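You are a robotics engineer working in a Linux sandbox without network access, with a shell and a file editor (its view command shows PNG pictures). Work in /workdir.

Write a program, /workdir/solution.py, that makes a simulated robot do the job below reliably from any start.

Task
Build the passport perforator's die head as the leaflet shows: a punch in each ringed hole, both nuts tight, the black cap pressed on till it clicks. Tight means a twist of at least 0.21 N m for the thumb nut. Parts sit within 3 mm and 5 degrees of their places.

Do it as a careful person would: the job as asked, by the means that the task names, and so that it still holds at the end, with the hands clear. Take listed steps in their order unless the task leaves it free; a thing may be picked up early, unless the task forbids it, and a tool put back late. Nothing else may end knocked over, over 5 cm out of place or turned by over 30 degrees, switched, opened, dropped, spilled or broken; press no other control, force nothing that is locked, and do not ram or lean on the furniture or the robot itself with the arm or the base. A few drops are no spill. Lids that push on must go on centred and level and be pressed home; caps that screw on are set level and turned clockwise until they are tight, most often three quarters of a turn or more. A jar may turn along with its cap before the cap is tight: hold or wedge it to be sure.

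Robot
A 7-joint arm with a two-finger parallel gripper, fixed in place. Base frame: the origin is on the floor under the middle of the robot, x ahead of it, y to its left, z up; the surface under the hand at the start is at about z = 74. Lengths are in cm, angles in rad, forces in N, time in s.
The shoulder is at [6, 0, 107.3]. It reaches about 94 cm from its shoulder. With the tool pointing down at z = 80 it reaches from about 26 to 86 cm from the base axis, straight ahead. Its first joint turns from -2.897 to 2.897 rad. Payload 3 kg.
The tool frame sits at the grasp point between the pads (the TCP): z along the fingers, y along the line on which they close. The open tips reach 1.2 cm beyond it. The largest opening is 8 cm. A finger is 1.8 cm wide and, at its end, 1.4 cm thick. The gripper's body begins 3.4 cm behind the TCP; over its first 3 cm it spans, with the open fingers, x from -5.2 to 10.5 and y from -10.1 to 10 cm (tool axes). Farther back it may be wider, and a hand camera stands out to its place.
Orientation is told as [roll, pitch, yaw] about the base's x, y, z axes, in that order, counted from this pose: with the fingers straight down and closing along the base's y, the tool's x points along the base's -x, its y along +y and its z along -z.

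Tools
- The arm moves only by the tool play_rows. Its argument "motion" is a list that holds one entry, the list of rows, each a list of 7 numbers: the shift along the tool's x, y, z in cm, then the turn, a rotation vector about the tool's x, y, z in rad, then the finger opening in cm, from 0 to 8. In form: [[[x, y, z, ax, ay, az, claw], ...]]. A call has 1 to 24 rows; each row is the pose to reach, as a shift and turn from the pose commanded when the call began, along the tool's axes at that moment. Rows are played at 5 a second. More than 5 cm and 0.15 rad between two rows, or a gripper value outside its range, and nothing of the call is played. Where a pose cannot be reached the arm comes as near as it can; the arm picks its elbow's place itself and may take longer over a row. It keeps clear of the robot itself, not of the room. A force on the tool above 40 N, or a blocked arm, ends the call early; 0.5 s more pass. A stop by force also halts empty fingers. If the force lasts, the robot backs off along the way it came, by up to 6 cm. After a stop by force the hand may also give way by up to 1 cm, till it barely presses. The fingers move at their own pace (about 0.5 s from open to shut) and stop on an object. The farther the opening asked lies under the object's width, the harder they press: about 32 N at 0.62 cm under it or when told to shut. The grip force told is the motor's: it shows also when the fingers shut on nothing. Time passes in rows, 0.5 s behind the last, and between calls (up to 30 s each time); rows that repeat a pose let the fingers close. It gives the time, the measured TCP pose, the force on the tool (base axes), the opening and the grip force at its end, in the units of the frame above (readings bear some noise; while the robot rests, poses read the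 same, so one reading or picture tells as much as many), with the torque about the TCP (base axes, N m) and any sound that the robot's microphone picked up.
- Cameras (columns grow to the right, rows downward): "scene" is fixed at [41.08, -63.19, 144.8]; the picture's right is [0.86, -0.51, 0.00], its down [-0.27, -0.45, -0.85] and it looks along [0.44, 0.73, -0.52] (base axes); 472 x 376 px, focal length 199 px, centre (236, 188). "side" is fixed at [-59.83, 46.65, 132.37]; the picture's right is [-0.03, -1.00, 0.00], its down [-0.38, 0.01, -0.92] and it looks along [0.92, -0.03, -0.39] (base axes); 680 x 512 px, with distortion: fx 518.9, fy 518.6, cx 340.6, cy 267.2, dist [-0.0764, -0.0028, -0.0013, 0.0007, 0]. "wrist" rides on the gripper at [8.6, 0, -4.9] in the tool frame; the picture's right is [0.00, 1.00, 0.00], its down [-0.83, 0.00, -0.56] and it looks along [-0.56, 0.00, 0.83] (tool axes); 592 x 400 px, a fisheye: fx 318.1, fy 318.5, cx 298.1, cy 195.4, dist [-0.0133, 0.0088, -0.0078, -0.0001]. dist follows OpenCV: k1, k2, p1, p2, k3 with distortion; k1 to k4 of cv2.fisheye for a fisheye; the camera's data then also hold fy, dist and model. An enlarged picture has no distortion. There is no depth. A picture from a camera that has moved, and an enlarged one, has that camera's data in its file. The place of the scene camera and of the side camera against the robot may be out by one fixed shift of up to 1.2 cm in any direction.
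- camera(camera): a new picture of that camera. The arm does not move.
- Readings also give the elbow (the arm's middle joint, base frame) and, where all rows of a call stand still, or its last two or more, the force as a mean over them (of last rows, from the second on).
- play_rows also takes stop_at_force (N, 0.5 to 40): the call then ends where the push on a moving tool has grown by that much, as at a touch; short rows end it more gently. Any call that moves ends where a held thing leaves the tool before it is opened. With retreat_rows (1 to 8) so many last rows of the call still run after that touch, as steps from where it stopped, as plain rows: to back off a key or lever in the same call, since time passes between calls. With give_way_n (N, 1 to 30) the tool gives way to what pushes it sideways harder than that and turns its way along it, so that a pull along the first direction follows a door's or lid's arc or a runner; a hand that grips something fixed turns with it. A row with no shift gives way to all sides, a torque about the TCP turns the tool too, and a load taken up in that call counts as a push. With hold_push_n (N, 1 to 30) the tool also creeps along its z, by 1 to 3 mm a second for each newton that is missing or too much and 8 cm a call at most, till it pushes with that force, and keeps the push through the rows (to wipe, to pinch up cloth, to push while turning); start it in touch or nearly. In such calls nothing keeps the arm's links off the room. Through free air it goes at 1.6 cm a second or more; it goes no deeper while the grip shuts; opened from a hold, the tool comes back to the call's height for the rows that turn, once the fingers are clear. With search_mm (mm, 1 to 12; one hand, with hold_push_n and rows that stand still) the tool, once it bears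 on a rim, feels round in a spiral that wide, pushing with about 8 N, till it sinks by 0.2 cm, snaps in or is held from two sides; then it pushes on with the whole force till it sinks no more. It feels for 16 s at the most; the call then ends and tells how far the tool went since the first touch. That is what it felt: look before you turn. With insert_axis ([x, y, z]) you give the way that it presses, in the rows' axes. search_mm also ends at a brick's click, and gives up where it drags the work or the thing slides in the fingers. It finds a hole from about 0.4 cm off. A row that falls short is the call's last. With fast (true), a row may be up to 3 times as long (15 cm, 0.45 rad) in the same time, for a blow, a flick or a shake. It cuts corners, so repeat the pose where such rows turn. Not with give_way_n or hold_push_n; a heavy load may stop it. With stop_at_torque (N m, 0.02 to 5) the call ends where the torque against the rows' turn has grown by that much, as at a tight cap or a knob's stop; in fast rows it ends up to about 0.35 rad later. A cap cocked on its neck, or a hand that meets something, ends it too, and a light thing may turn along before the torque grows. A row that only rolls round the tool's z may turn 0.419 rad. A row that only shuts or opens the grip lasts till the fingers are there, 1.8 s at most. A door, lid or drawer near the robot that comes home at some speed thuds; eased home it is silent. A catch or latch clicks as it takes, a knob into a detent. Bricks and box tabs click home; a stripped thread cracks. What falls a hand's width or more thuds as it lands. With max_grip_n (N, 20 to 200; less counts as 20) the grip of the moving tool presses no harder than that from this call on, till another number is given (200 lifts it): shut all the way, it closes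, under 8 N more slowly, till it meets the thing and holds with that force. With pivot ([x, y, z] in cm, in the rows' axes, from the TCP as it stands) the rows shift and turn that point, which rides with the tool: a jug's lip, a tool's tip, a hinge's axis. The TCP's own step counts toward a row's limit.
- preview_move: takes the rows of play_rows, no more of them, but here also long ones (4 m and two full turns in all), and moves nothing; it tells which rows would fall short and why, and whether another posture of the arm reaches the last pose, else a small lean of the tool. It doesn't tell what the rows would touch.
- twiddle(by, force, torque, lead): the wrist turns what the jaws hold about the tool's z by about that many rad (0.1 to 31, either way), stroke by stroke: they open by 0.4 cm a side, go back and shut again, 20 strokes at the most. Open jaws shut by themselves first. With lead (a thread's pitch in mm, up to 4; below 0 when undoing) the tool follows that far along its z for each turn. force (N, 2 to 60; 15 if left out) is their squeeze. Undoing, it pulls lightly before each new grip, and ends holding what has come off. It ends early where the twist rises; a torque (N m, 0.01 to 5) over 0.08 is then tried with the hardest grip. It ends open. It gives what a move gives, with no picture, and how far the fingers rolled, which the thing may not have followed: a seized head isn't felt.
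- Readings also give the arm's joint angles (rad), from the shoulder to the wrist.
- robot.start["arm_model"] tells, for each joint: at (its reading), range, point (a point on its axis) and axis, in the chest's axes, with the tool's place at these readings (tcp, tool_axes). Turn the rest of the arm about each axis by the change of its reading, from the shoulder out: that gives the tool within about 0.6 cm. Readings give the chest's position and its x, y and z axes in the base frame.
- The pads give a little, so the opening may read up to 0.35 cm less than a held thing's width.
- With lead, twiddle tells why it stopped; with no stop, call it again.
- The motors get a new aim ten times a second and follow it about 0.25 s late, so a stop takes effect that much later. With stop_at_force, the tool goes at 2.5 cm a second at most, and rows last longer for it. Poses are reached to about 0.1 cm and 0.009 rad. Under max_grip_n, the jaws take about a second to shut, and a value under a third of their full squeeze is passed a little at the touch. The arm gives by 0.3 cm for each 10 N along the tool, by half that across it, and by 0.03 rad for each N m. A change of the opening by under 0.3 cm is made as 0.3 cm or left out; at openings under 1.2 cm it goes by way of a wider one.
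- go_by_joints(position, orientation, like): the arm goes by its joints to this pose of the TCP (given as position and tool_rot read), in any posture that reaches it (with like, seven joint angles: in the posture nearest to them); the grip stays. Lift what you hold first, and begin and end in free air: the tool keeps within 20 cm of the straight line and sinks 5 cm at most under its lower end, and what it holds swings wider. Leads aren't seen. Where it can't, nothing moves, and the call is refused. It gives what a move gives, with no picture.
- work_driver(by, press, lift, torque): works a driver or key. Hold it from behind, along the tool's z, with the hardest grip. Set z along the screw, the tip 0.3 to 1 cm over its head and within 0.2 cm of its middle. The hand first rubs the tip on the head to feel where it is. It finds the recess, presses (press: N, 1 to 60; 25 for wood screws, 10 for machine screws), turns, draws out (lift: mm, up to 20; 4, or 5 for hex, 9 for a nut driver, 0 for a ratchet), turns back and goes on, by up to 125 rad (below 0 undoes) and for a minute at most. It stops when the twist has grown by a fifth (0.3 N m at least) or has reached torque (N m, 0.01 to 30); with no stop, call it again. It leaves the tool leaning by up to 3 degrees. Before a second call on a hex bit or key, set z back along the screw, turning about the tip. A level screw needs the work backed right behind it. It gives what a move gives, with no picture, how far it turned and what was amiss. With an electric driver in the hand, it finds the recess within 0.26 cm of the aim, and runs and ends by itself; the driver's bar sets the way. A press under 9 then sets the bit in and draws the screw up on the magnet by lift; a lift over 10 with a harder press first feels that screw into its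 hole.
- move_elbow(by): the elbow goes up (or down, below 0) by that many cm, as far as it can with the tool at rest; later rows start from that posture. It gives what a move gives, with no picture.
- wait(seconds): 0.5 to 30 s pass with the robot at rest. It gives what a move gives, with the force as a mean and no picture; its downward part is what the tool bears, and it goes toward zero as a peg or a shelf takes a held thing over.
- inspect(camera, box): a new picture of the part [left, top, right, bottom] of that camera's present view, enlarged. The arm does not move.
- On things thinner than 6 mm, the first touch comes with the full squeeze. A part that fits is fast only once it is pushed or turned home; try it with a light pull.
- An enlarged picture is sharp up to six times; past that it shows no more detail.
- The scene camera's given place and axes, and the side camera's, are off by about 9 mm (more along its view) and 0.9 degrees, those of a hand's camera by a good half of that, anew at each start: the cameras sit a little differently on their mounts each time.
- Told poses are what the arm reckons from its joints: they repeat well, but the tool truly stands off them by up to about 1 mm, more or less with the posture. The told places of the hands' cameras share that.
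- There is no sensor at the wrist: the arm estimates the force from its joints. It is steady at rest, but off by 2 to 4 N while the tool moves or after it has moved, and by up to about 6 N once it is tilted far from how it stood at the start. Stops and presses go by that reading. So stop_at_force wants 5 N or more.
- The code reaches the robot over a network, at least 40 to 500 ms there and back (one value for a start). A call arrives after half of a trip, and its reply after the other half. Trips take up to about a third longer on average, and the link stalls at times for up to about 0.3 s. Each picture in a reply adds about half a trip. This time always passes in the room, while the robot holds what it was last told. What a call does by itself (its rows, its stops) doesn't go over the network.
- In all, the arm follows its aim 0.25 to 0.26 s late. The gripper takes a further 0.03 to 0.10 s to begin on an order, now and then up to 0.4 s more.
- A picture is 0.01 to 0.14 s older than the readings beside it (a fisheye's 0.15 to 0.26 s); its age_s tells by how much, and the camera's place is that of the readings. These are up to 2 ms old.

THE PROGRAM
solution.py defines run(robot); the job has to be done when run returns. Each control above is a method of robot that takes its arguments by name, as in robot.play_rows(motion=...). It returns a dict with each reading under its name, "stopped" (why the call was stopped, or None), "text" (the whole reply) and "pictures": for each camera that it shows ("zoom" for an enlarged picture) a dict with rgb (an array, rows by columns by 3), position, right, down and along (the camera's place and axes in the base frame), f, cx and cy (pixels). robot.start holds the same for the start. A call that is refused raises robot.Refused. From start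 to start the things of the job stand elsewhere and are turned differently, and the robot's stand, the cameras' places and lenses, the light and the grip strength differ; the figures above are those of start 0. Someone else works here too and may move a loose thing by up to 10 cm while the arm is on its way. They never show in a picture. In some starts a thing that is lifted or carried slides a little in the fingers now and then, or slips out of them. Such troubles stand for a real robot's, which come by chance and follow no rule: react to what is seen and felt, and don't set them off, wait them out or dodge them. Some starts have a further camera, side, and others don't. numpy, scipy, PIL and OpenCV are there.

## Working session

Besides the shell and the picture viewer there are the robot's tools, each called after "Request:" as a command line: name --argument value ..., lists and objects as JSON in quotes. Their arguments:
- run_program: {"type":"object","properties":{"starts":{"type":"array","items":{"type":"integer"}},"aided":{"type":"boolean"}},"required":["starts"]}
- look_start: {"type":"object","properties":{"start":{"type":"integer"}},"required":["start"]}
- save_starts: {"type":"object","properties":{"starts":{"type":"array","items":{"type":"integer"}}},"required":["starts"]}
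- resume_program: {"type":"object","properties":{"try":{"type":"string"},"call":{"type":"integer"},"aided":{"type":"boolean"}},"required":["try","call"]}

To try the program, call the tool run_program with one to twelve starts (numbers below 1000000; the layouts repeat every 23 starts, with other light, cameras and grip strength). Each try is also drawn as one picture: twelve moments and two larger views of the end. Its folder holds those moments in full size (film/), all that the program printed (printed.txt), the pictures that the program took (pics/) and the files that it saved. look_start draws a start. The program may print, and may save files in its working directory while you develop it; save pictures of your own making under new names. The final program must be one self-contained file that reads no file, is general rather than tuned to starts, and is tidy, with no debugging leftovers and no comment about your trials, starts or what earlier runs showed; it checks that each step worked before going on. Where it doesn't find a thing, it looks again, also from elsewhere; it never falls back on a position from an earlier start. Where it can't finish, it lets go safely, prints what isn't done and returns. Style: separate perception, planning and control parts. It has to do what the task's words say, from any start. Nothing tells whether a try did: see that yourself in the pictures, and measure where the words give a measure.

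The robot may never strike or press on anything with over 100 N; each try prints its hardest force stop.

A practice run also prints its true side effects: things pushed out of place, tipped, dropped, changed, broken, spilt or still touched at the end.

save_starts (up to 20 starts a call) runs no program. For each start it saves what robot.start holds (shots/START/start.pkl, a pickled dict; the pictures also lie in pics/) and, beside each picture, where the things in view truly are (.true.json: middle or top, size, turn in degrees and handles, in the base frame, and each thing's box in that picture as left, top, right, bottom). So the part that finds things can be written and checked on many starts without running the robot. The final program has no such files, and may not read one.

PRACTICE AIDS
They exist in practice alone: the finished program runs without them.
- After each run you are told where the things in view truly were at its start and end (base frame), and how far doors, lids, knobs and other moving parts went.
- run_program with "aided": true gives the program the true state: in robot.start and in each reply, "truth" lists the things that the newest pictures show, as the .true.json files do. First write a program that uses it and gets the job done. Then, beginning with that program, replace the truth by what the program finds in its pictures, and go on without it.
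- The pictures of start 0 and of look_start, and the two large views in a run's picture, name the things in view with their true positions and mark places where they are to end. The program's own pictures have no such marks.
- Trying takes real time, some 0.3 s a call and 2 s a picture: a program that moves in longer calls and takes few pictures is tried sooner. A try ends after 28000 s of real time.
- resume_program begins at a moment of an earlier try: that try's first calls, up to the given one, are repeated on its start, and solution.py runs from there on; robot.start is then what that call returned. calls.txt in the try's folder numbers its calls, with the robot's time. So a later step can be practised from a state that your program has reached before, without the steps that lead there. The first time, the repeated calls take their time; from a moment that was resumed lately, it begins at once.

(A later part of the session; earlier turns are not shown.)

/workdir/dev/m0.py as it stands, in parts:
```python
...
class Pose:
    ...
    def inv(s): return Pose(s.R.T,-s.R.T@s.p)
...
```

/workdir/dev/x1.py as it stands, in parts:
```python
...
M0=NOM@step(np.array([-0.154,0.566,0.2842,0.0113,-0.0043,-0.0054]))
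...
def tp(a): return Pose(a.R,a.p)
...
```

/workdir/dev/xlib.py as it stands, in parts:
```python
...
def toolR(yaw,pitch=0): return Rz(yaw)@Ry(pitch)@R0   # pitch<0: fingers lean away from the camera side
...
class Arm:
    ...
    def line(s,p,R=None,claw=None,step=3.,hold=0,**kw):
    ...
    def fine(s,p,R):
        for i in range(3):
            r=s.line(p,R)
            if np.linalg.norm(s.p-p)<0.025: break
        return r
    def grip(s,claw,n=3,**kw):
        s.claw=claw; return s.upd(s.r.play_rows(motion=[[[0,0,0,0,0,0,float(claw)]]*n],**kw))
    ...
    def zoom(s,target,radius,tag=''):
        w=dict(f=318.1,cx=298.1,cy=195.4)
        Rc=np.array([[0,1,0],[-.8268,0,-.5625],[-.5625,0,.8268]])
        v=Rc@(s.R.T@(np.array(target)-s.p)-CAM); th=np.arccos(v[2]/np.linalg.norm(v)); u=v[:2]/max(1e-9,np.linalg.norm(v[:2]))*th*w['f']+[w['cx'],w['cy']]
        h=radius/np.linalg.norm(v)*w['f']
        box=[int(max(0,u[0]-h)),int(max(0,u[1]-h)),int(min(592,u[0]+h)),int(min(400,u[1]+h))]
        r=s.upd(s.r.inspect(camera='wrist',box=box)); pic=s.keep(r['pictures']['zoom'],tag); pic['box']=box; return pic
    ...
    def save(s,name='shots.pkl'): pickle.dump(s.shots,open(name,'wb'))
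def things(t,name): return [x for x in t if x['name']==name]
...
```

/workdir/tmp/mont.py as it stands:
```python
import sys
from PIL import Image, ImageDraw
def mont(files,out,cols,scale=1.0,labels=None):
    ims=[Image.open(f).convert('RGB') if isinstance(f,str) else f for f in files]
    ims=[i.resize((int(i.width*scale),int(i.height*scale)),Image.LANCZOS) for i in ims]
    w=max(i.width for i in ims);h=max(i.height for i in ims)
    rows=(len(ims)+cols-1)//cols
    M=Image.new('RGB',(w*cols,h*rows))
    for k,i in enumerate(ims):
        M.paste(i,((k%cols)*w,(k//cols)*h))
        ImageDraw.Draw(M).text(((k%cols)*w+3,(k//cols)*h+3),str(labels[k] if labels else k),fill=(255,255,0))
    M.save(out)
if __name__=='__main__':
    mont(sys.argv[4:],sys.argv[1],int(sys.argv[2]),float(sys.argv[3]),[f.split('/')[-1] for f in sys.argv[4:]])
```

View /workdir/tmp/a.png

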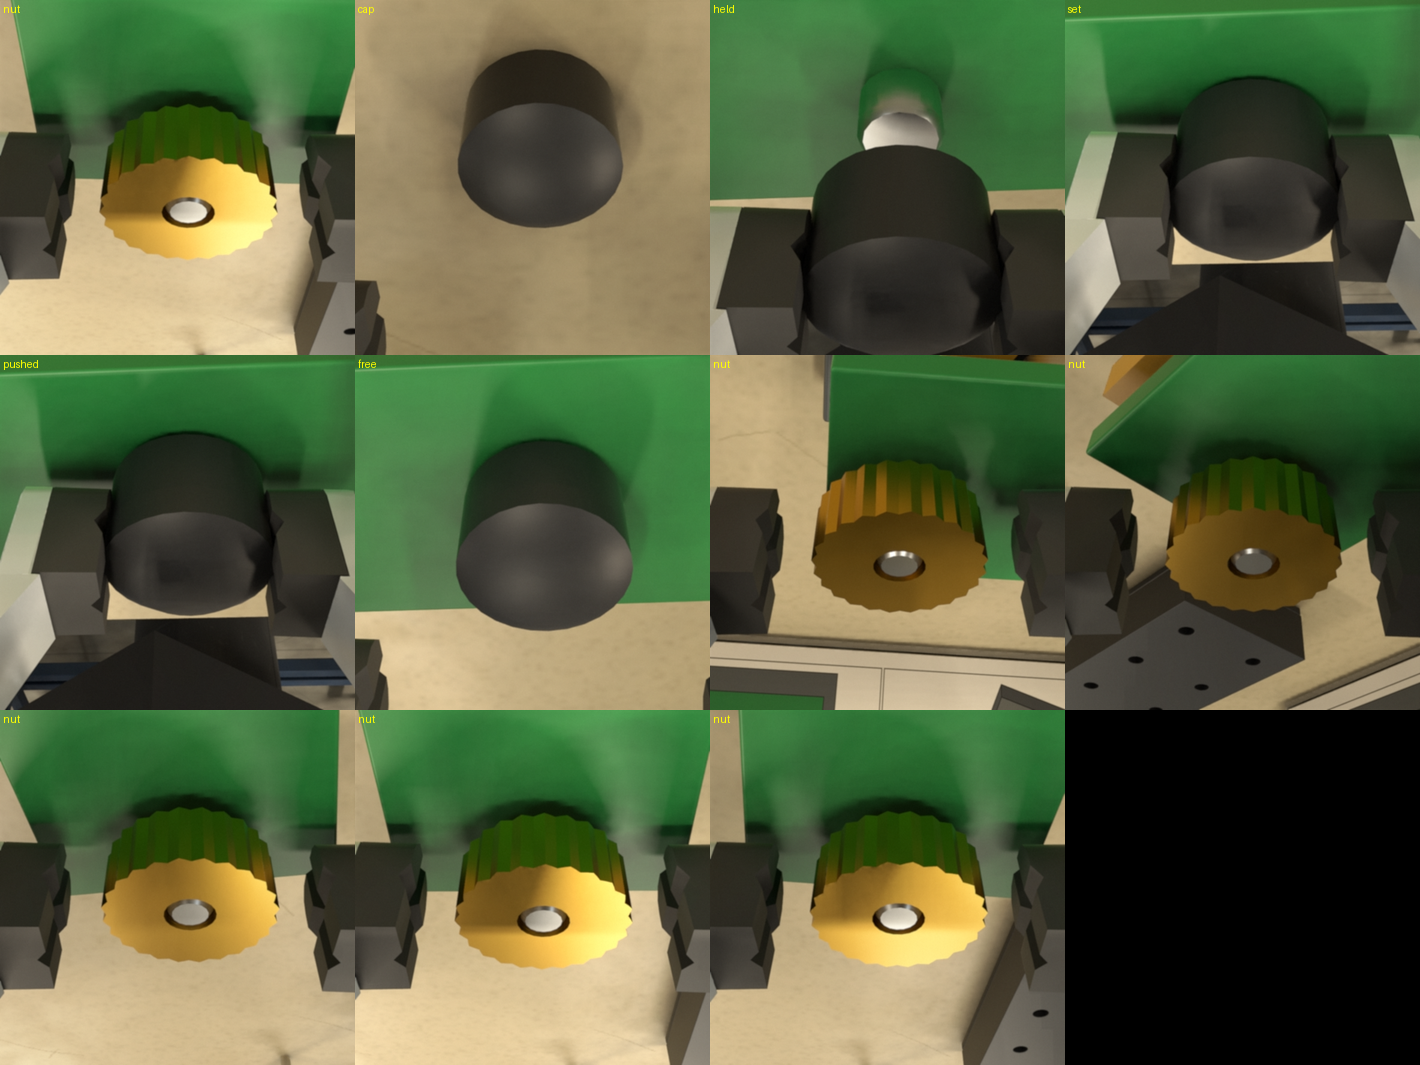

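```bash
cd /workdir && tail -2 runs/013_start0/calls.txt; python - <<'EOF'
import pickle,glob
for f in sorted(glob.glob('runs/*/shots.pkl')):
    for s in pickle.load(open(f,'rb')):
        for t in s['truth'] or []:
            if t['name'] in('leaflet','die plate rest','punch block'): print(f,s['tag'],t['name'],t['centre'],t['size'],t['yaw'],t['tilt'],t.get('foot_top_z'))
EOF
cat > solution.py <<'EOF'
import sys; sys.path.insert(0,'/workdir/dev')
from x1 import *
def run(robot):
    a=Arm(robot); a.claw=4.2
    def P(tag,r): print(tag,r['time'],r['position'],r['tool_rot'],r['ft_force'],r['wrist_torque'],r['finger_gap'],r['finger_force'],r['stopped'] and r['stopped'][:30],[l for l in r['text'].split('\n') if l.split(':')[0] not in('time','position','tool_rot','ft_force','wrist_torque','finger_gap','finger_force','joint angles','elbow','chest position','chest axes','mean force') and not l.startswith(('joints','stopped'))],[k for k in r if 'sound' in k],flush=True)
    def nuts(): print('   nut',[(t['centre'],t['yaw'],t['tilt']) for t in things(a.truth,'thumb nut')+things(a.truth,'backing plate')+things(a.truth,'strike cap') if t['centre'][0]<70])
    def over(xy,z,R=None):
        a.line(np.r_[a.p[:2],87]); a.line(np.r_[xy,87],R); a.fine(np.r_[xy,z],a.R)
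    try:
        over([41.55,42.1],85.2); a.grip(0)
        for f in (8,20,28,35):
            P('push %d'%f,a.line(a.p-[0,0,1.6],step=.15,hold=2,stop_at_force=f))
        a.line(a.p+[0,0,2]); a.grip(4.2); a.zoom(tp(a)([0,0,4.5]),3,'free'); nuts()
        over([46.58,37.25],83.1,toolR(1.5)); P('close',a.grip(0,4))
        for k in range(14):
            P('roll',a.upd(robot.play_rows(motion=[[[0,0,0,0,0,.05 if k<6 else .15,0]]*2])))
            if k%2: a.zoom(tp(a)([0,0,1.5]),3,'nut'); nuts()
        a.grip(4.2); a.zoom(tp(a)([0,0,1.5]),3,'nut'); nuts()
    finally: a.save()
EOF
```

```text
355 715.6 s twiddle
356 715.9 s inspect
runs/011_start0/shots.pkl nut die plate rest [25.2, 68.4, 74.7] [13.6, 25.0, 1.4] -45.0 0 [74.0, 75.4]
runs/011_start0/shots.pkl nut punch block [67.2, 31.8, 75.2] [14.4, 7.2, 2.4] -45.0 0 [74.0, 76.4]
runs/011_start0/shots.pkl nut punch block [67.2, 31.8, 75.2] [14.4, 7.2, 2.4] -45.0 0 [74.0, 76.4]
runs/012_start0/shots.pkl nut punch block [67.2, 31.8, 75.2] [14.4, 7.2, 2.4] -45.0 0 [74.0, 76.4]
runs/012_start0/shots.pkl nut leaflet [67.0, 59.9, 87.3] [42.0, 19.3, 26.5] -47.0 0 [74.0, 100.5]
runs/012_start0/shots.pkl nut die plate rest [25.2, 68.4, 74.7] [13.6, 25.0, 1.4] -45.0 0 [74.0, 75.4]
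runs/012_start0/shots.pkl nut die plate rest [25.2, 68.4, 74.7] [13.6, 25.0, 1.4] -45.0 0 [74.0, 75.4]
runs/012_start0/shots.pkl nut leaflet [67.0, 59.9, 87.3] [42.0, 19.3, 26.5] -47.0 0 [74.0, 100.5]
runs/012_start0/shots.pkl nut punch block [67.2, 31.8, 75.2] [14.4, 7.2, 2.4] -45.0 0 [74.0, 76.4]
runs/013_start0/shots.pkl nut punch block [67.2, 31.8, 75.2] [14.4, 7.2, 2.4] -45.0 0 [74.0, 76.4]
runs/013_start0/shots.pkl nut leaflet [67.0, 59.9, 87.3] [42.0, 19.3, 26.5] -47.0 0 [74.0, 100.5]
runs/013_start0/shots.pkl nut die plate rest [25.2, 68.4, 74.7] [13.6, 25.0, 1.4] -45.0 0 [74.0, 75.4]
runs/013_start0/shots.pkl cap punch block [67.2, 31.8, 75.2] [14.4, 7.2, 2.4] -45.0 0 [74.0, 76.4]
runs/013_start0/shots.pkl cap leaflet [67.0, 59.9, 87.3] [42.0, 19.3, 26.5] -47.0 0 [74.0, 100.5]
runs/013_start0/shots.pkl cap die plate rest [25.2, 68.4, 74.7] [13.6, 25.0, 1.4] -45.0 0 [74.0, 75.4]
runs/013_start0/shots.pkl held punch block [67.2, 31.8, 75.2] [14.4, 7.2, 2.4] -45.0 0 [74.0, 76.4]
runs/013_start0/shots.pkl held leaflet [67.6, 60.5, 87.3] [42.0, 19.3, 26.5] -46.0 0 [74.0, 100.5]
runs/013_start0/shots.pkl held die plate rest [25.2, 68.4, 74.7] [13.6, 25.0, 1.4] -45.0 0 [74.0, 75.4]
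runs/013_start0/shots.pkl set punch block [67.2, 31.8, 75.2] [14.4, 7.2, 2.4] -45.0 0 [74.0, 76.4]
runs/013_start0/shots.pkl set leaflet [67.6, 60.5, 87.3] [42.0, 19.3, 26.5] -46.0 0 [74.0, 100.5]
runs/013_start0/shots.pkl set die plate rest [25.2, 68.4, 74.7] [13.6, 25.0, 1.4] -45.0 0 [74.0, 75.4]
runs/013_start0/shots.pkl pushed punch block [67.2, 31.8, 75.2] [14.4, 7.2, 2.4] -45.0 0 [74.0, 76.4]
runs/013_start0/shots.pkl pushed leaflet [67.6, 60.5, 87.3] [42.0, 19.3, 26.5] -46.0 0 [74.0, 100.5]
runs/013_start0/shots.pkl pushed die plate rest [25.2, 68.4, 74.7] [13.6, 25.0, 1.4] -45.0 0 [74.0, 75.4]
runs/013_start0/shots.pkl free punch block [67.2, 31.8, 75.2] [14.4, 7.2, 2.4] -45.0 0 [74.0, 76.4]
runs/013_start0/shots.pkl free leaflet [67.6, 60.5, 87.3] [42.0, 19.3, 26.5] -46.0 0 [74.0, 100.5]
runs/013_start0/shots.pkl free die plate rest [25.2, 68.4, 74.7] [13.6, 25.0, 1.4] -45.0 0 [74.0, 75.4]
runs/013_start0/shots.pkl nut punch block [67.2, 31.8, 75.2] [14.4, 7.2, 2.4] -45.0 0 [74.0, 76.4]
runs/013_start0/shots.pkl nut leaflet [67.6, 60.5, 87.3] [42.0, 19.3, 26.5] -46.0 0 [74.0, 100.5]
runs/013_start0/shots.pkl nut die plate rest [25.2, 68.4, 74.7] [13.6, 25.0, 1.4] -45.0 0 [74.0, 75.4]
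runs/013_start0/shots.pkl nut punch block [67.2, 31.8, 75.2] [14.4, 7.2, 2.4] -45.0 0 [74.0, 76.4]
runs/013_start0/shots.pkl nut leaflet [67.6, 60.5, 87.3] [42.0, 19.3, 26.5] -46.0 0 [74.0, 100.5]
runs/013_start0/shots.pkl nut die plate rest [25.2, 68.4, 74.7] [13.6, 25.0, 1.4] -45.0 0 [74.0, 75.4]
runs/013_start0/shots.pkl nut punch block [67.2, 31.8, 75.2] [14.4, 7.2, 2.4] -45.0 0 [74.0, 76.4]
runs/013_start0/shots.pkl nut leaflet [67.6, 60.5, 87.3] [42.0, 19.3, 26.5] -46.0 0 [74.0, 100.5]
runs/013_start0/shots.pkl nut die plate rest [25.2, 68.4, 74.7] [13.6, 25.0, 1.4] -45.0 0 [74.0, 75.4]
runs/013_start0/shots.pkl nut punch block [67.2, 31.8, 75.2] [14.4, 7.2, 2.4] -45.0 0 [74.0, 76.4]
runs/013_start0/shots.pkl nut leaflet [67.6, 60.5, 87.3] [42.0, 19.3, 26.5] -46.0 0 [74.0, 100.5]
runs/013_start0/shots.pkl nut die plate rest [25.2, 68.4, 74.7] [13.6, 25.0, 1.4] -45.0 0 [74.0, 75.4]
runs/013_start0/shots.pkl nut punch block [67.2, 31.8, 75.2] [14.4, 7.2, 2.4] -45.0 0 [74.0, 76.4]
runs/013_start0/shots.pkl nut leaflet [67.6, 60.5, 87.3] [42.0, 19.3, 26.5] -46.0 0 [74.0, 100.5]
runs/013_start0/shots.pkl nut die plate rest [25.2, 68.4, 74.7] [13.6, 25.0, 1.4] -45.0 0 [74.0, 75.4]
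```

Request:
resume_program --try "013_start0" --call 334 --aided true

```text
start 0: the program ran to its end; ended at 661 s after 42 calls; force stops 0; side effects: none; picture: runs/014_start0/film.png
truly, at the start (base frame, cm): die shoe middle [41.6, 42.2, 78.5], turned 136.0 degrees; die plate middle [33.6, 30.8, 74.3], turned -66.0 degrees; punch holder middle [18.3, 58.4, 75.5], turned 86.0 degrees; backing plate middle [25.2, 81.6, 75.9], turned -8.0 degrees; die punch middle [65.2, 18.5, 75.9], turned 161.0 degrees; die punch middle [49.4, 53.2, 75.9], turned -46.0 degrees; die punch middle [58.1, 48.2, 75.9], turned 131.0 degrees; die punch middle [69.1, 17.6, 75.9], turned 11.0 degrees; die punch middle [49.4, 25.3, 75.9], turned 96.0 degrees; die punch middle [46.3, 18.9, 75.9], turned 146.0 degrees; die punch middle [82.4, 34.1, 75.9], turned 5.0 degrees; die punch middle [57.0, 42.2, 75.9], turned -122.0 degrees; urethane spring middle [28.5, 50.4, 75.2], turned -178.0 degrees; urethane spring middle [53.9, 36.6, 75.2], turned 28.0 degrees; thumb nut middle [80.7, 28.9, 74.7], turned -3.0 degrees; thumb nut middle [59.2, 23.8, 74.7], turned 130.0 degrees
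truly, at the end (base frame, cm): die shoe middle [41.6, 42.2, 78.5], turned 136.0 degrees; die plate middle [41.5, 42.2, 76.1], turned 136.0 degrees; punch holder middle [41.6, 42.1, 79.4], turned 135.0 degrees; backing plate middle [41.6, 42.1, 81.7], turned -45.0 degrees; die punch middle [43.3, 37.9, 79.0], turned -97.0 degrees; die punch middle [69.1, 17.6, 75.9], turned 11.0 degrees; die punch middle [40.3, 40.8, 79.0], turned 19.0 degrees; die punch middle [82.4, 34.1, 75.9], turned 5.0 degrees; die punch middle [37.3, 43.8, 79.0], turned 3.0 degrees; urethane spring middle [36.5, 47.0, 77.6], turned -177.0 degrees; thumb nut middle [46.6, 37.3, 82.2], turned -31.0 degrees; thumb nut middle [36.6, 47.1, 82.2], turned -149.0 degrees; strike cap middle [41.6, 42.1, 82.4], turned 123.0 degrees; punch block middle [67.2, 31.8, 75.2], turned -45.0 degrees; leaflet middle [67.6, 60.5, 87.3], turned -46.0 degrees; die plate rest middle [25.2, 68.4, 74.7], turned -45.0 degrees
1.4] [-0.2, 0.0, 1.1] [-0.08, 0.29, -0.13] 2.7 31.2 None [] []
   nut [([46.6, 37.3, 82.2], -28.0, 0), ([36.6, 47.1, 82.2], -149.0, 0), ([41.6, 42.1, 81.7], -45.0, 0), ([41.6, 42.1, 82.4], 123.0, 0)]
roll 642.6 [46.54, 37.27, 83.1] [-0.002, 0.001, 1.358] [2.4, 2.2, -0.3] [-0.25, 0.32, 0.06] 2.67 30.0 None [] []
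roll 643.9 [46.54, 37.28, 83.1] [-0.002, 0.002, 1.306] [3.2, 2.3, 0.6] [-0.23, 0.25, 0.12] 2.67 30.5 None [] []
   nut [([46.6, 37.3, 82.2], -30.0, 0), ([36.6, 47.1, 82.2], -149.0, 0), ([41.6, 42.1, 81.7], -45.0, 0), ([41.6, 42.1, 82.4], 123.0, 0)]
roll 645.5 [46.55, 37.3, 83.1] [-0.002, 0.002, 1.262] [3.0, 2.4, 0.7] [-0.3, 0.21, 0.36] 2.67 30.5 None [] []
roll 646.8 [46.53, 37.24, 83.1] [-0.002, 0.0, 1.211] [0.8, -0.2, 0.4] [-0.13, 0.16, 0.28] 2.7 31.5 None [] []
   nut [([46.6, 37.3, 82.2], -31.0, 0), ([36.6, 47.1, 82.2], -149.0, 0), ([41.6, 42.1, 81.7], -45.0, 0), ([41.6, 42.1, 82.4], 123.0, 0)]
roll 648.4 [46.54, 37.29, 83.11] [-0.001, 0.0, 1.059] [2.0, 0.5, 1.0] [-0.08, 0.23, 0.16] 2.76 32.2 None [] []
roll 649.6 [46.54, 37.28, 83.11] [0.0, -0.002, 0.906] [1.9, -0.4, 1.0] [-0.08, 0.33, -0.21] 2.73 31.5 None [] []
   nut [([46.6, 37.3, 82.2], -31.0, 0), ([36.6, 47.1, 82.2], -149.0, 0), ([41.6, 42.1, 81.7], -45.0, 0), ([41.6, 42.1, 82.4], 123.0, 0)]
roll 651.3 [46.54, 37.28, 83.11] [0.0, -0.002, 0.756] [1.6, 1.0, 0.2] [-0.15, 0.16, 0.21] 2.67 29.9 None [] []
roll 652.5 [46.54, 37.28, 83.11] [0.0, -0.002, 0.613] [1.2, -0.3, 0.0] [-0.18, 0.1, 0.29] 2.73 31.5 None [] []
   nut [([46.6, 37.3, 82.2], -31.0, 0), ([36.6, 47.1, 82.2], -149.0, 0), ([41.6, 42.1, 81.7], -45.0, 0), ([41.6, 42.1, 82.4], 123.0, 0)]
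roll 654.3 [46.54, 37.28, 83.12] [0.0, -0.003, 0.454] [2.4, 0.8, 0.1] [-0.03, 0.25, 0.05] 2.73 31.9 None [] []
roll 655.5 [46.54, 37.29, 83.12] [0.0, -0.004, 0.298] [2.0, 0.8, -2.4] [-0.15, 0.26, -0.09] 2.7 30.8 None [] []
   nut [([46.6, 37.3, 82.2], -31.0, 0), ([36.6, 47.1, 82.2], -149.0, 0), ([41.6, 42.1, 81.7], -45.0, 0), ([41.6, 42.1, 82.4], 123.0, 0)]
roll 657.2 [46.49, 37.28, 83.11] [0.002, -0.005, 0.166] [-1.4, 1.8, -0.1] [-0.07, 0.1, 0.26] 2.7 31.2 None [] []
roll 658.4 [46.55, 37.28, 83.11] [0.002, -0.005, 0.003] [1.3, 2.5, -1.1] [0.04, 0.07, -0.02] 2.76 31.9 None [] []
   nut [([46.6, 37.3, 82.2], -31.0, 0), ([36.6, 47.1, 82.2], -149.0, 0), ([41.6, 42.1, 81.7], -45.0, 0), ([41.6, 42.1, 82.4], 123.0, 0)]
   nut [([46.6, 37.3, 82.2], -31.0, 0), ([36.6, 47.1, 82.2], -149.0, 0), ([41.6, 42.1, 81.7], -45.0, 0), ([41.6, 42.1, 82.4], 123.0, 0)]
```

```bash
cd /workdir; d=$(ls -d runs/* | tail -1); echo $d; head -12 $d/printed.txt | cut -c1-300; sed -n 326,342p $d/calls.txt
```

```text
runs/014_start0
push 8 616.3 [41.52, 42.05, 84.71] [0.003, 0.005, -2.403] [1.5, -0.5, -0.7] [0.09, 0.21, 0.01] 0.0 23.3 stopped in row 6: the force on [] []
push 20 618.7 [41.54, 42.08, 84.65] [0.003, 0.005, -2.403] [2.0, -0.4, -1.6] [0.0, 0.3, -0.04] 0.0 23.3 stopped in row 8: the force on ['heard: snap'] []
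push 28 621.6 [41.53, 42.08, 84.61] [0.003, 0.003, -2.403] [-0.3, 0.2, 0.2] [-0.15, 0.11, -0.14] 0.0 23.3 stopped in row 10: the force o [] []
push 35 624.8 [41.56, 42.18, 84.59] [0.003, 0.003, -2.403] [0.5, 0.6, 2.6] [-0.12, 0.15, -0.14] 0.0 23.8 stopped in row 12: the force o [] []
   nut [([46.6, 37.3, 82.2], -28.0, 0), ([36.6, 47.1, 82.2], -149.0, 0), ([41.6, 42.1, 81.7], -45.0, 0), ([41.6, 42.1, 82.4], 123.0, 0)]
close 638.5 [46.54, 37.26, 83.1] [0.0, 0.002, 1.501] [2.7, 0.8, -1.1] [-0.12, 0.28, -0.12] 2.73 32.4 None [] []
roll 639.7 [46.54, 37.29, 83.1] [0.0, 0.002, 1.456] [1.4, 1.4, -0.7] [-0.15, 0.3, -0.04] 2.7 32.1 None [] []
roll 640.9 [46.54, 37.26, 83.1] [0.0, 0.002, 1.4] [-0.2, 0.0, 1.1] [-0.08, 0.29, -0.13] 2.7 31.2 None [] []
   nut [([46.6, 37.3, 82.2], -28.0, 0), ([36.6, 47.1, 82.2], -149.0, 0), ([41.6, 42.1, 81.7], -45.0, 0), ([41.6, 42.1, 82.4], 123.0, 0)]
roll 642.6 [46.54, 37.27, 83.1] [-0.002, 0.001, 1.358] [2.4, 2.2, -0.3] [-0.25, 0.32, 0.06] 2.67 30.0 None [] []
roll 643.9 [46.54, 37.28, 83.1] [-0.002, 0.002, 1.306] [3.2, 2.3, 0.6] [-0.23, 0.25, 0.12] 2.67 30.5 None [] []
   nut [([46.6, 37.3, 82.2], -30.0, 0), ([36.6, 47.1, 82.2], -149.0, 0), ([41.6, 42.1, 81.7], -45.0, 0), ([41.6, 42.1, 82.4], 123.0, 0)]
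326 597.8 s play_rows
327 599.5 s play_rows
328 600.5 s play_rows
329 600.8 s inspect
330 602.0 s play_rows
331 603.0 s play_rows
332 604.1 s play_rows
333 606.8 s play_rows
334 607.2 s inspect
335 608.5 s play_rows
336 609.5 s play_rows
337 610.6 s play_rows
338 611.6 s play_rows
339 612.7 s play_rows
340 614.3 s play_rows
341 616.3 s play_rows
342 618.7 s play_rows
```

```bash
cd /workdir
python - <<'EOF'
import sys; sys.path.insert(0,'dev'); sys.path.insert(0,'tmp')
from x1 import *
from mont import mont
from PIL import Image
S=pickle.load(open('runs/013_start0/shots.pkl','rb'))
s=S[0]; print(s['gap'])
d=pickle.load(open('shots/0/start.pkl','rb')); w=d['pictures']['wrist']; print({k:v for k,v in w.items() if k!='rgb'}); print(d['arm_model'])
ims=[]
for pic,fish in((s,0),(S[3],0),(w,1)):
    y,z=np.meshgrid(np.arange(0,8,.0125),np.arange(-4,2,.0125)); P=np.c_[np.full(y.size,.9),y.ravel(),z.ravel()]; C=M0.inv()(P)
    if fish: u=cv2.fisheye.projectPoints(C[None],np.zeros(3),np.zeros(3),np.array([[318.1,0,298.1],[0,318.5,195.4],[0,0,1]]),np.array(w['dist']))[0][0]
    else: u=C[:,:2]/C[:,2:]*pic['f']+[pic['cx'],pic['cy']]
    im=cv2.remap(pic['rgb'],u[:,0].reshape(y.shape).astype('f4'),u[:,1].reshape(y.shape).astype('f4'),1); im=(255*(im/255)**.6).astype('u1')
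    for k in range(9): cv2.line(im,(k*80,0),(k*80,480),(0,255,255),1); cv2.line(im,(0,k*80),(640,k*80),(0,255,255),1)
    ims.append(Image.fromarray(im))
mont(ims,'tmp/a.png',2,1,[s['gap'],S[3]['gap'],8])
EOF
```

```text
4.17
{'position': array([ 36.36,  29.46, 106.53]), 'right': array([-0.0016,  1.    , -0.0001]), 'down': array([0.8268, 0.0014, 0.5625]), 'along': array([ 0.5625,  0.0008, -0.8268]), 'f': 318.1, 'cx': 298.1, 'cy': 195.4, 'fy': 318.5, 'dist': array([-0.0133,  0.0088, -0.0078, -0.0001]), 'model': 'fisheye', 'age_s': 0.231}
{'at': [0.6428, -0.10926, 0.00471, 2.34433, 0.0007, 0.9067, 0.64647], 'range': [[-2.86234, 2.86234], [-1.72788, 1.72788], [-2.86234, 2.86234], [0.10472, 3.03687], [-2.86234, 2.86234], [-0.57596, 3.12414], [-3.64774, 2.07694]], 'point': [[6.0, 0.0, 0.0], [6.0, 0.0, 0.0], [3.24, -2.07, 31.41], [9.78, 2.88, 32.31], [37.96, 24.18, 15.13], [37.96, 24.18, 15.13], [44.98, 29.48, 4.43]], 'axis': [[0.0, 0.0, 1.0], [-0.5995, 0.8004, 0.0], [-0.0873, -0.0654, 0.994], [-0.6032, 0.7976, -0.0005], [0.6281, 0.4747, -0.6166], [-0.6028, 0.7979, 0.0001], [-0.0003, -0.0001, -1.0]], 'slides': [False, False, False, False, False, False, False], 'tcp': [44.97, 29.48, -5.57], 'tool_axes': [[-1.0, -0.0005, 0.0003], [-0.0005, 1.0, -0.0001], [-0.0003, -0.0001, -1.0]]}
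```

View /workdir/tmp/a.png

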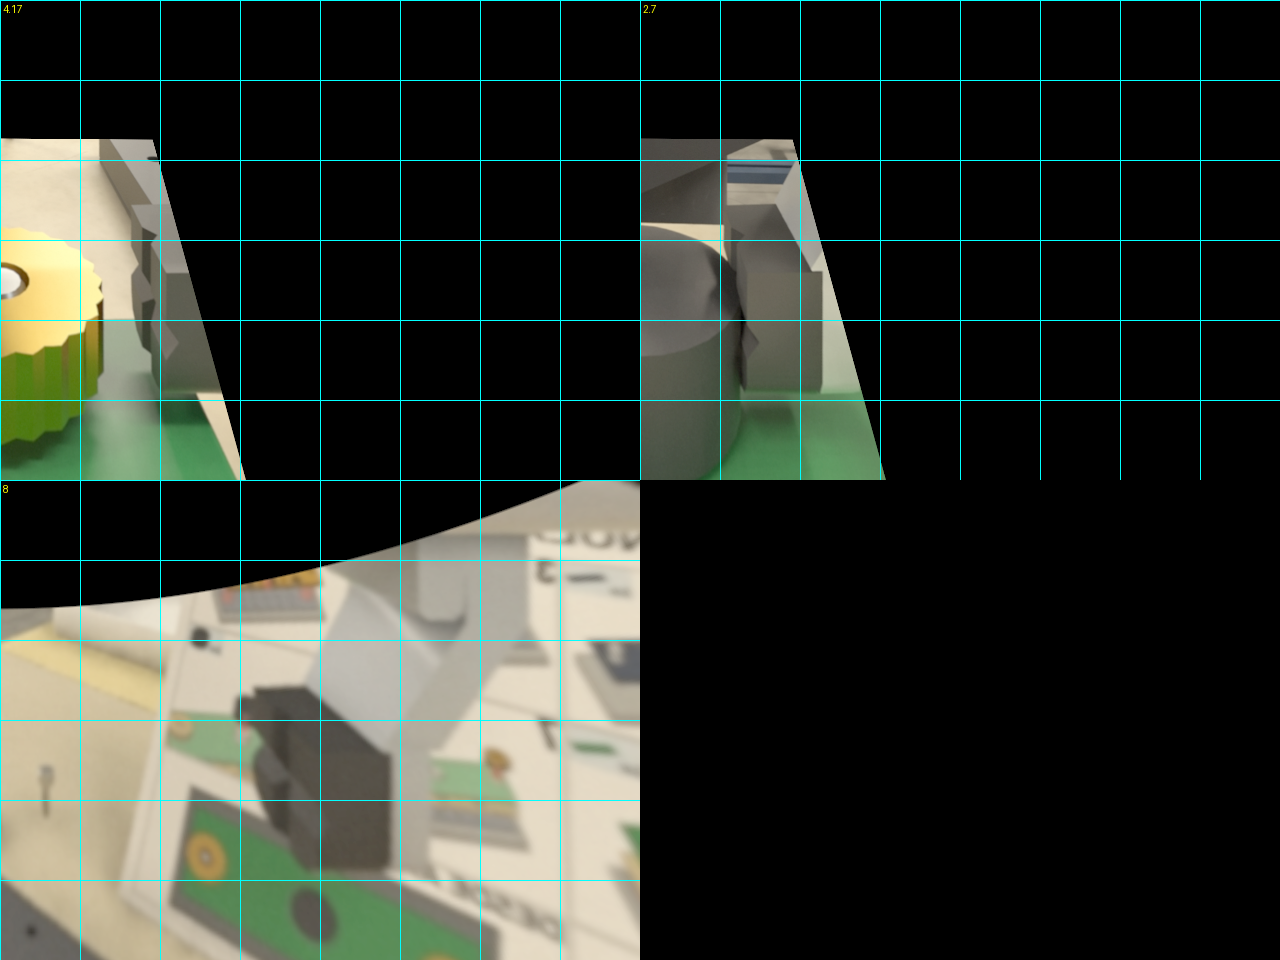

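```bash
mkdir -p /workdir/src && cd /workdir && cat > src/10_geometry.py <<'EOF'
import itertools
from dataclasses import dataclass, field

import cv2
import numpy as np
from scipy.ndimage import gaussian_filter1d, maximum_filter
from scipy.optimize import least_squares
from scipy.spatial.transform import Rotation

# =====================================================================================
# Geometry (cm, rad)
# =====================================================================================

UP = np.array([0.0, 0.0, 1.0])
FINGERS_DOWN = np.diag([-1.0, 1.0, -1.0])


def turn(vector):
    """The rotation matrix of a rotation vector."""
    return cv2.Rodrigues(np.asarray(vector, float))[0]


def turn_vector(matrix):
    return Rotation.from_matrix(matrix).as_rotvec()


def unit(vectors):
    return vectors / (np.linalg.norm(vectors, axis=-1, keepdims=True) + 1e-12)


def wrap(angle, middle=0.0, period=2 * np.pi):
    return (angle - middle + period / 2) % period - period / 2 + middle


class Pose:
    """A rigid transform; calling it maps points."""

    def __init__(self, p=(0, 0, 0), R=None):
        self.p = np.array(p, float)
        self.R = np.eye(3) if R is None else np.array(R, float)

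    @classmethod
    def of(cls, vector):
        """From a shift and a rotation vector."""
        return cls(vector[:3], turn(vector[3:6]))

    @classmethod
    def level(cls, x, y, z, yaw=0.0):
        return cls((x, y, z), turn(yaw * UP))

    def __matmul__(self, other):
        return Pose(self(other.p), self.R @ other.R)

    def __call__(self, points):
        return np.asarray(points) @ self.R.T + self.p

    def inverse(self):
        return Pose(-self.R.T @ self.p, self.R.T)

    def shifted(self, shift):
        return Pose(self.p + shift, self.R)

    def raised(self, height):
        return self.shifted(height * UP)

    def nudged(self, vector):
        """Shifted and turned about its own origin, along the parent frame's axes."""
        return Pose(self.p + vector[:3], turn(vector[3:6]) @ self.R)

    def toward(self, other, share):
        step = np.r_[other.p - self.p, turn_vector(other.R @ self.R.T)]
        return self.nudged(step * share)

    def distance(self, other):
        return np.linalg.norm(self.p - other.p)

    def angle(self, other):
        return np.arccos(np.clip((np.trace(self.R.T @ other.R) - 1) / 2, -1, 1))

    @property
    def yaw(self):
        return np.arctan2(self.R[1, 0], self.R[0, 0])

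    @property
    def tilt(self):
        return np.arccos(np.clip(self.R[2, 2], -1, 1))


def hand_axes(yaw, pitch=0.0, roll=0.0):
    """Tool axes; at yaw 0 the camera is on the -x side, and a pitch above 0 lifts it."""
    return turn(yaw * UP) @ turn((roll, pitch, 0)) @ FINGERS_DOWN


def hand_angles(axes):
    """Yaw, pitch and roll of tool axes: the inverse of hand_axes."""
    m = axes @ FINGERS_DOWN
    yaw = np.arctan2(m[1, 0] - m[0, 1], m[0, 0] + m[1, 1])
    roll, pitch, _ = turn_vector(turn(-yaw * UP) @ m)
    return yaw, pitch, roll


EOF
cat > src/50_kinematics.py <<'EOF'
# =====================================================================================
# Planning
# =====================================================================================


class Kinematics:
    """What the arm can reach, and paths that keep its last joint in range."""

    ELBOW_BEND = 0.62
    JOINT_MARGIN = 0.12

    def __init__(self, start):
        model = start["arm_model"]
        chest = Pose(start["chest position"], np.array(start["chest axes"]).T)
        self.zero = np.array(model["at"])
        self.points = chest(model["point"])
        self.axes = unit(np.array(model["axis"]) @ chest.R.T)
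        tool_axes = Rotation.from_matrix(np.array(model["tool_axes"]).T).as_matrix()
        self.tool = chest @ Pose(model["tcp"], tool_axes)
        self.low, self.high = np.array(model["range"]).T + [[self.JOINT_MARGIN], [-self.JOINT_MARGIN]]
        self.low[3] = self.ELBOW_BEND
        self.mid_spin = (self.low[6] + self.high[6]) / 2

    def forward(self, joints):
        """The tool's pose, and each joint's place and axis."""
        R, shift = np.eye(3), np.zeros(3)
        points, axes = [], []
        for point, axis, angle in zip(self.points, self.axes, joints - self.zero):
            points.append(R @ point + shift)
            axes.append(R @ axis)
            R = R @ turn(axis * angle)
            shift = points[-1] - R @ point
        return Pose(shift, R) @ self.tool, np.array(points), np.array(axes)

    def solve(self, pose):
        """Joint angles that reach the pose with the elbow up, or None."""
        radius, bearing, _, spin = self.polar(pose)[:4]
        joints = np.clip([bearing, radius / 50 - 0.8, 0, 3.6 - radius / 32, 0, 1.1, spin], self.low, self.high)
        ease = np.array([1, 1, 0.1, 1, 1, 1, 1])
        for _ in range(40):
            tool, points, axes = self.forward(joints)
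            error = np.r_[(pose.p - tool.p) / 30, cv2.Rodrigues(pose.R @ tool.R.T)[0].ravel()]
            if np.linalg.norm(error) < 1e-3:
                return joints if abs(joints[2]) < 0.9 else None
            jacobian = np.vstack([np.cross(axes, tool.p - points).T / 30, axes.T])
            free = ease.copy()
            for _ in range(2):
                weighted = jacobian * free
                step = weighted.T @ np.linalg.solve(weighted @ jacobian.T + 1e-3 * np.eye(6), error)
                free[((joints <= self.low) & (step < 0)) | ((joints >= self.high) & (step > 0))] = 0
            if np.abs(step).max() < 2e-4:
                break
            joints = np.clip(joints + step * min(1, 0.4 / np.abs(step).max()), self.low, self.high)
        return None

    def bearing(self, point):
        return np.arctan2(point[1] - self.points[0, 1], point[0] - self.points[0, 0])

    def polar(self, pose):
        """Radius, bearing, height, spin (about the last joint's angle), pitch and roll."""
        bearing = self.bearing(pose.p)
        yaw, pitch, roll = hand_angles(pose.R)
        radius = np.linalg.norm(pose.p[:2] - self.points[0, :2])
        return np.array([radius, bearing, pose.p[2], wrap(bearing - yaw, self.mid_spin), pitch, roll])

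    def from_polar(self, radius, bearing, height, spin, pitch=0.0, roll=0.0):
        x, y = self.points[0, :2] + radius * np.array([np.cos(bearing), np.sin(bearing)])
        return Pose((x, y, height), hand_axes(bearing - spin, pitch, roll))

    def sweep(self, start, end):
        """Poses from start (left out) to end, swinging round the shoulder."""
        a, b = self.polar(start), self.polar(end)
        length = np.linalg.norm((b - a)[:3] * [1, max(a[0], b[0]), 1])
        angle = abs((b - a)[1] - (b - a)[3]) + np.linalg.norm((b - a)[4:])
        count = int(max(length / 4.0, angle / 0.135)) + 1
        return [self.from_polar(*(a + (b - a) * k / count)) for k in range(1, count + 1)]


def straight(start, end, step=2.5):
    """Poses from start (left out) to end on a line, at most a step apart."""
    count = int(max(start.distance(end) / step, start.angle(end) / 0.135)) + 1
    return [start.toward(end, k / count) for k in range(1, count + 1)]


EOF
cat > dev/rec.py <<'EOF'
"dev only: records every call of a try (log.pkl, one pickle after the other)"
import pickle, time, cv2, numpy as np
def pack(r):
    r=dict(r); pics={}
    for k,p in (r.get('pictures') or {}).items():
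        p=dict(p); p['rgb']=cv2.imencode('.png',np.ascontiguousarray(p['rgb']),[cv2.IMWRITE_PNG_COMPRESSION,1])[1]; pics[k]=p
    r['pictures']=pics; return r
def unpack(r):
    r=dict(r); r['pictures']={k:dict(p,rgb=cv2.imdecode(p['rgb'],1)) for k,p in r.get('pictures',{}).items()}; return r
def load(d):
    out=[]
    with open(d+'/log.pkl','rb') as f:
        while True:
            try: out.append(pickle.load(f))
            except (EOFError,pickle.UnpicklingError): return out
class Rec:
    def __init__(s,robot):
        s._r=robot; s.start=robot.start; s.Refused=robot.Refused; s._f=open('log.pkl','wb'); s.truth=robot.start.get('truth'); s.n=0; s._put('start',{},robot.start)
    def _put(s,n,kw,r): pickle.dump((n,kw,pack(r),time.time()),s._f); s._f.flush()
    def __getattr__(s,n):
        f=getattr(s._r,n)
        def call(**kw):
            s.n+=1
            try: r=f(**kw)
            except s.Refused as e: s._put(n,kw,{'refused':str(e)}); raise
            s._put(n,kw,r); s.truth=r.get('truth',s.truth); return r
        return call
EOF
cat > tmp/collect.py <<'EOF'
import sys; sys.path.insert(0,'/workdir/dev')
from rec import Rec
class A:
    def __init__(s,robot): s.r=robot; s.read(robot.start); s.aim=s.pose; s.k=Kinematics(robot.start)
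    def read(s,r): s.pose=Pose(r['position'],Rotation.from_euler('xyz',r['tool_rot']).as_matrix()@FINGERS_DOWN); s.last=r
    def play(s,path):
        path=path+path[-1:]
        for i in range(0,len(path),24):
            ch=path[i:i+24]; inv=s.aim.inverse(); rows=[[*map(float,(inv@p).p),*map(float,turn_vector((inv@p).R)),8.] for p in ch]
            s.read(s.r.play_rows(motion=[rows])); s.aim=ch[-1]
            if s.last['stopped'] or s.pose.distance(s.aim)>.4: print('STOP',s.last['stopped'],s.pose.p,s.aim.p,s.last['joint angles']); s.aim=s.pose; return
    def go(s,p): s.play(s.k.sweep(s.aim,p))
    def zoom(s,target,radius):
        Rc=np.array([[0,1,0],[-.8268,0,-.5625],[-.5625,0,.8268]])
        v=Rc@(s.pose.inverse()(target)-[8.6,0,-4.9]); th=np.arccos(v[2]/np.linalg.norm(v)); u=unit(v[:2])*th*318+[298,195]; h=radius/np.linalg.norm(v)*318
        s.r.inspect(camera='wrist',box=[int(max(0,u[0]-h)),int(max(0,u[1]-h)),int(min(592,u[0]+h)),int(min(400,u[1]+h))])
def run(robot):
    robot=Rec(robot); a=A(robot); k=a.k; T={}
    a.play(straight(a.aim,Pose(np.r_[a.aim.p[:2],105],a.aim.R)))
    B=np.radians(np.arange(-44,112,22.))
    for (r,spin,pitch),bs in (((42,0,.25),B),((58,-1.5,.35),B[::-1]),((68,-3.0,.45),B)):
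        for b in bs:
            a.go(k.from_polar(r,b,104.5,spin,pitch)); robot.camera(camera='wrist')
            for t in robot.truth: T[t['name']]=t
    def view(target,dist,spin,elev,radius):
        yaw=k.bearing(target)-spin; R=hand_axes(yaw,.597-elev); p=Pose(np.array(target)-R@[-.5625,0,.8268]*dist-R@[8.6,0,-4.9],R)
        if k.solve(p) is None: print('no ik',p.p); return
        a.go(p); a.zoom(target,radius)
    if 'die plate rest' in T: view(T['die plate rest']['centre'],38,-3.0,.25,19)
    c=np.array(T['die shoe']['centre']); a.go(k.from_polar(45,k.bearing(c),104.5,-3.0,.3))
    for spin,elev in((-3.0,.15),(-1.5,.6),(0,.8),(1.4,.45)): view(c,24,spin,elev,11)
EOF
cat src/10_geometry.py src/50_kinematics.py tmp/collect.py > solution.py && python - <<'EOF'
import pickle,time
exec(open('solution.py').read())
s=pickle.load(open('shots/0/start.pkl','rb')); k=Kinematics(s)
for r,spin,pitch in ((42,0,.25),(58,-1.5,.35),(68,-3,.45)):
    for b in(-.77,1.92):
        t=time.time(); q=k.solve(k.from_polar(r,b,104.5,spin,pitch)); print(None if q is None else q.round(2),round(time.time()-t,4))
for spin,sg in((0,-1),(-3.14,1)):
  for pitch in(0,.2,.4,.6,.8):
    print(spin,pitch,max(r for r in np.arange(60,96,.5) if k.solve(k.from_polar(r,.5,75.5,spin,sg*pitch)) is not None))
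EOF
```

```text
[-0.77 -0.21  0.    2.33 -0.    1.27  0.  ] 0.0011
[ 1.92 -0.21  0.    2.33 -0.    1.27  0.  ] 0.0006
[-0.66  0.15 -0.01  1.95 -0.38  1.13 -1.22] 0.0007
[ 2.03  0.15 -0.01  1.95 -0.38  1.13 -1.22] 0.0007
[-0.76  0.24 -0.01  1.98 -0.13  0.48 -2.89] 0.0007
[ 1.93  0.24 -0.01  1.98 -0.13  0.48 -2.89] 0.0007
0 0 79.5
0 0.2 83.0
0 0.4 86.0
0 0.6 87.5
0 0.8 88.5
-3.14 0 79.5
-3.14 0.2 83.0
-3.14 0.4 86.0
-3.14 0.6 87.5
-3.14 0.8 88.5
```

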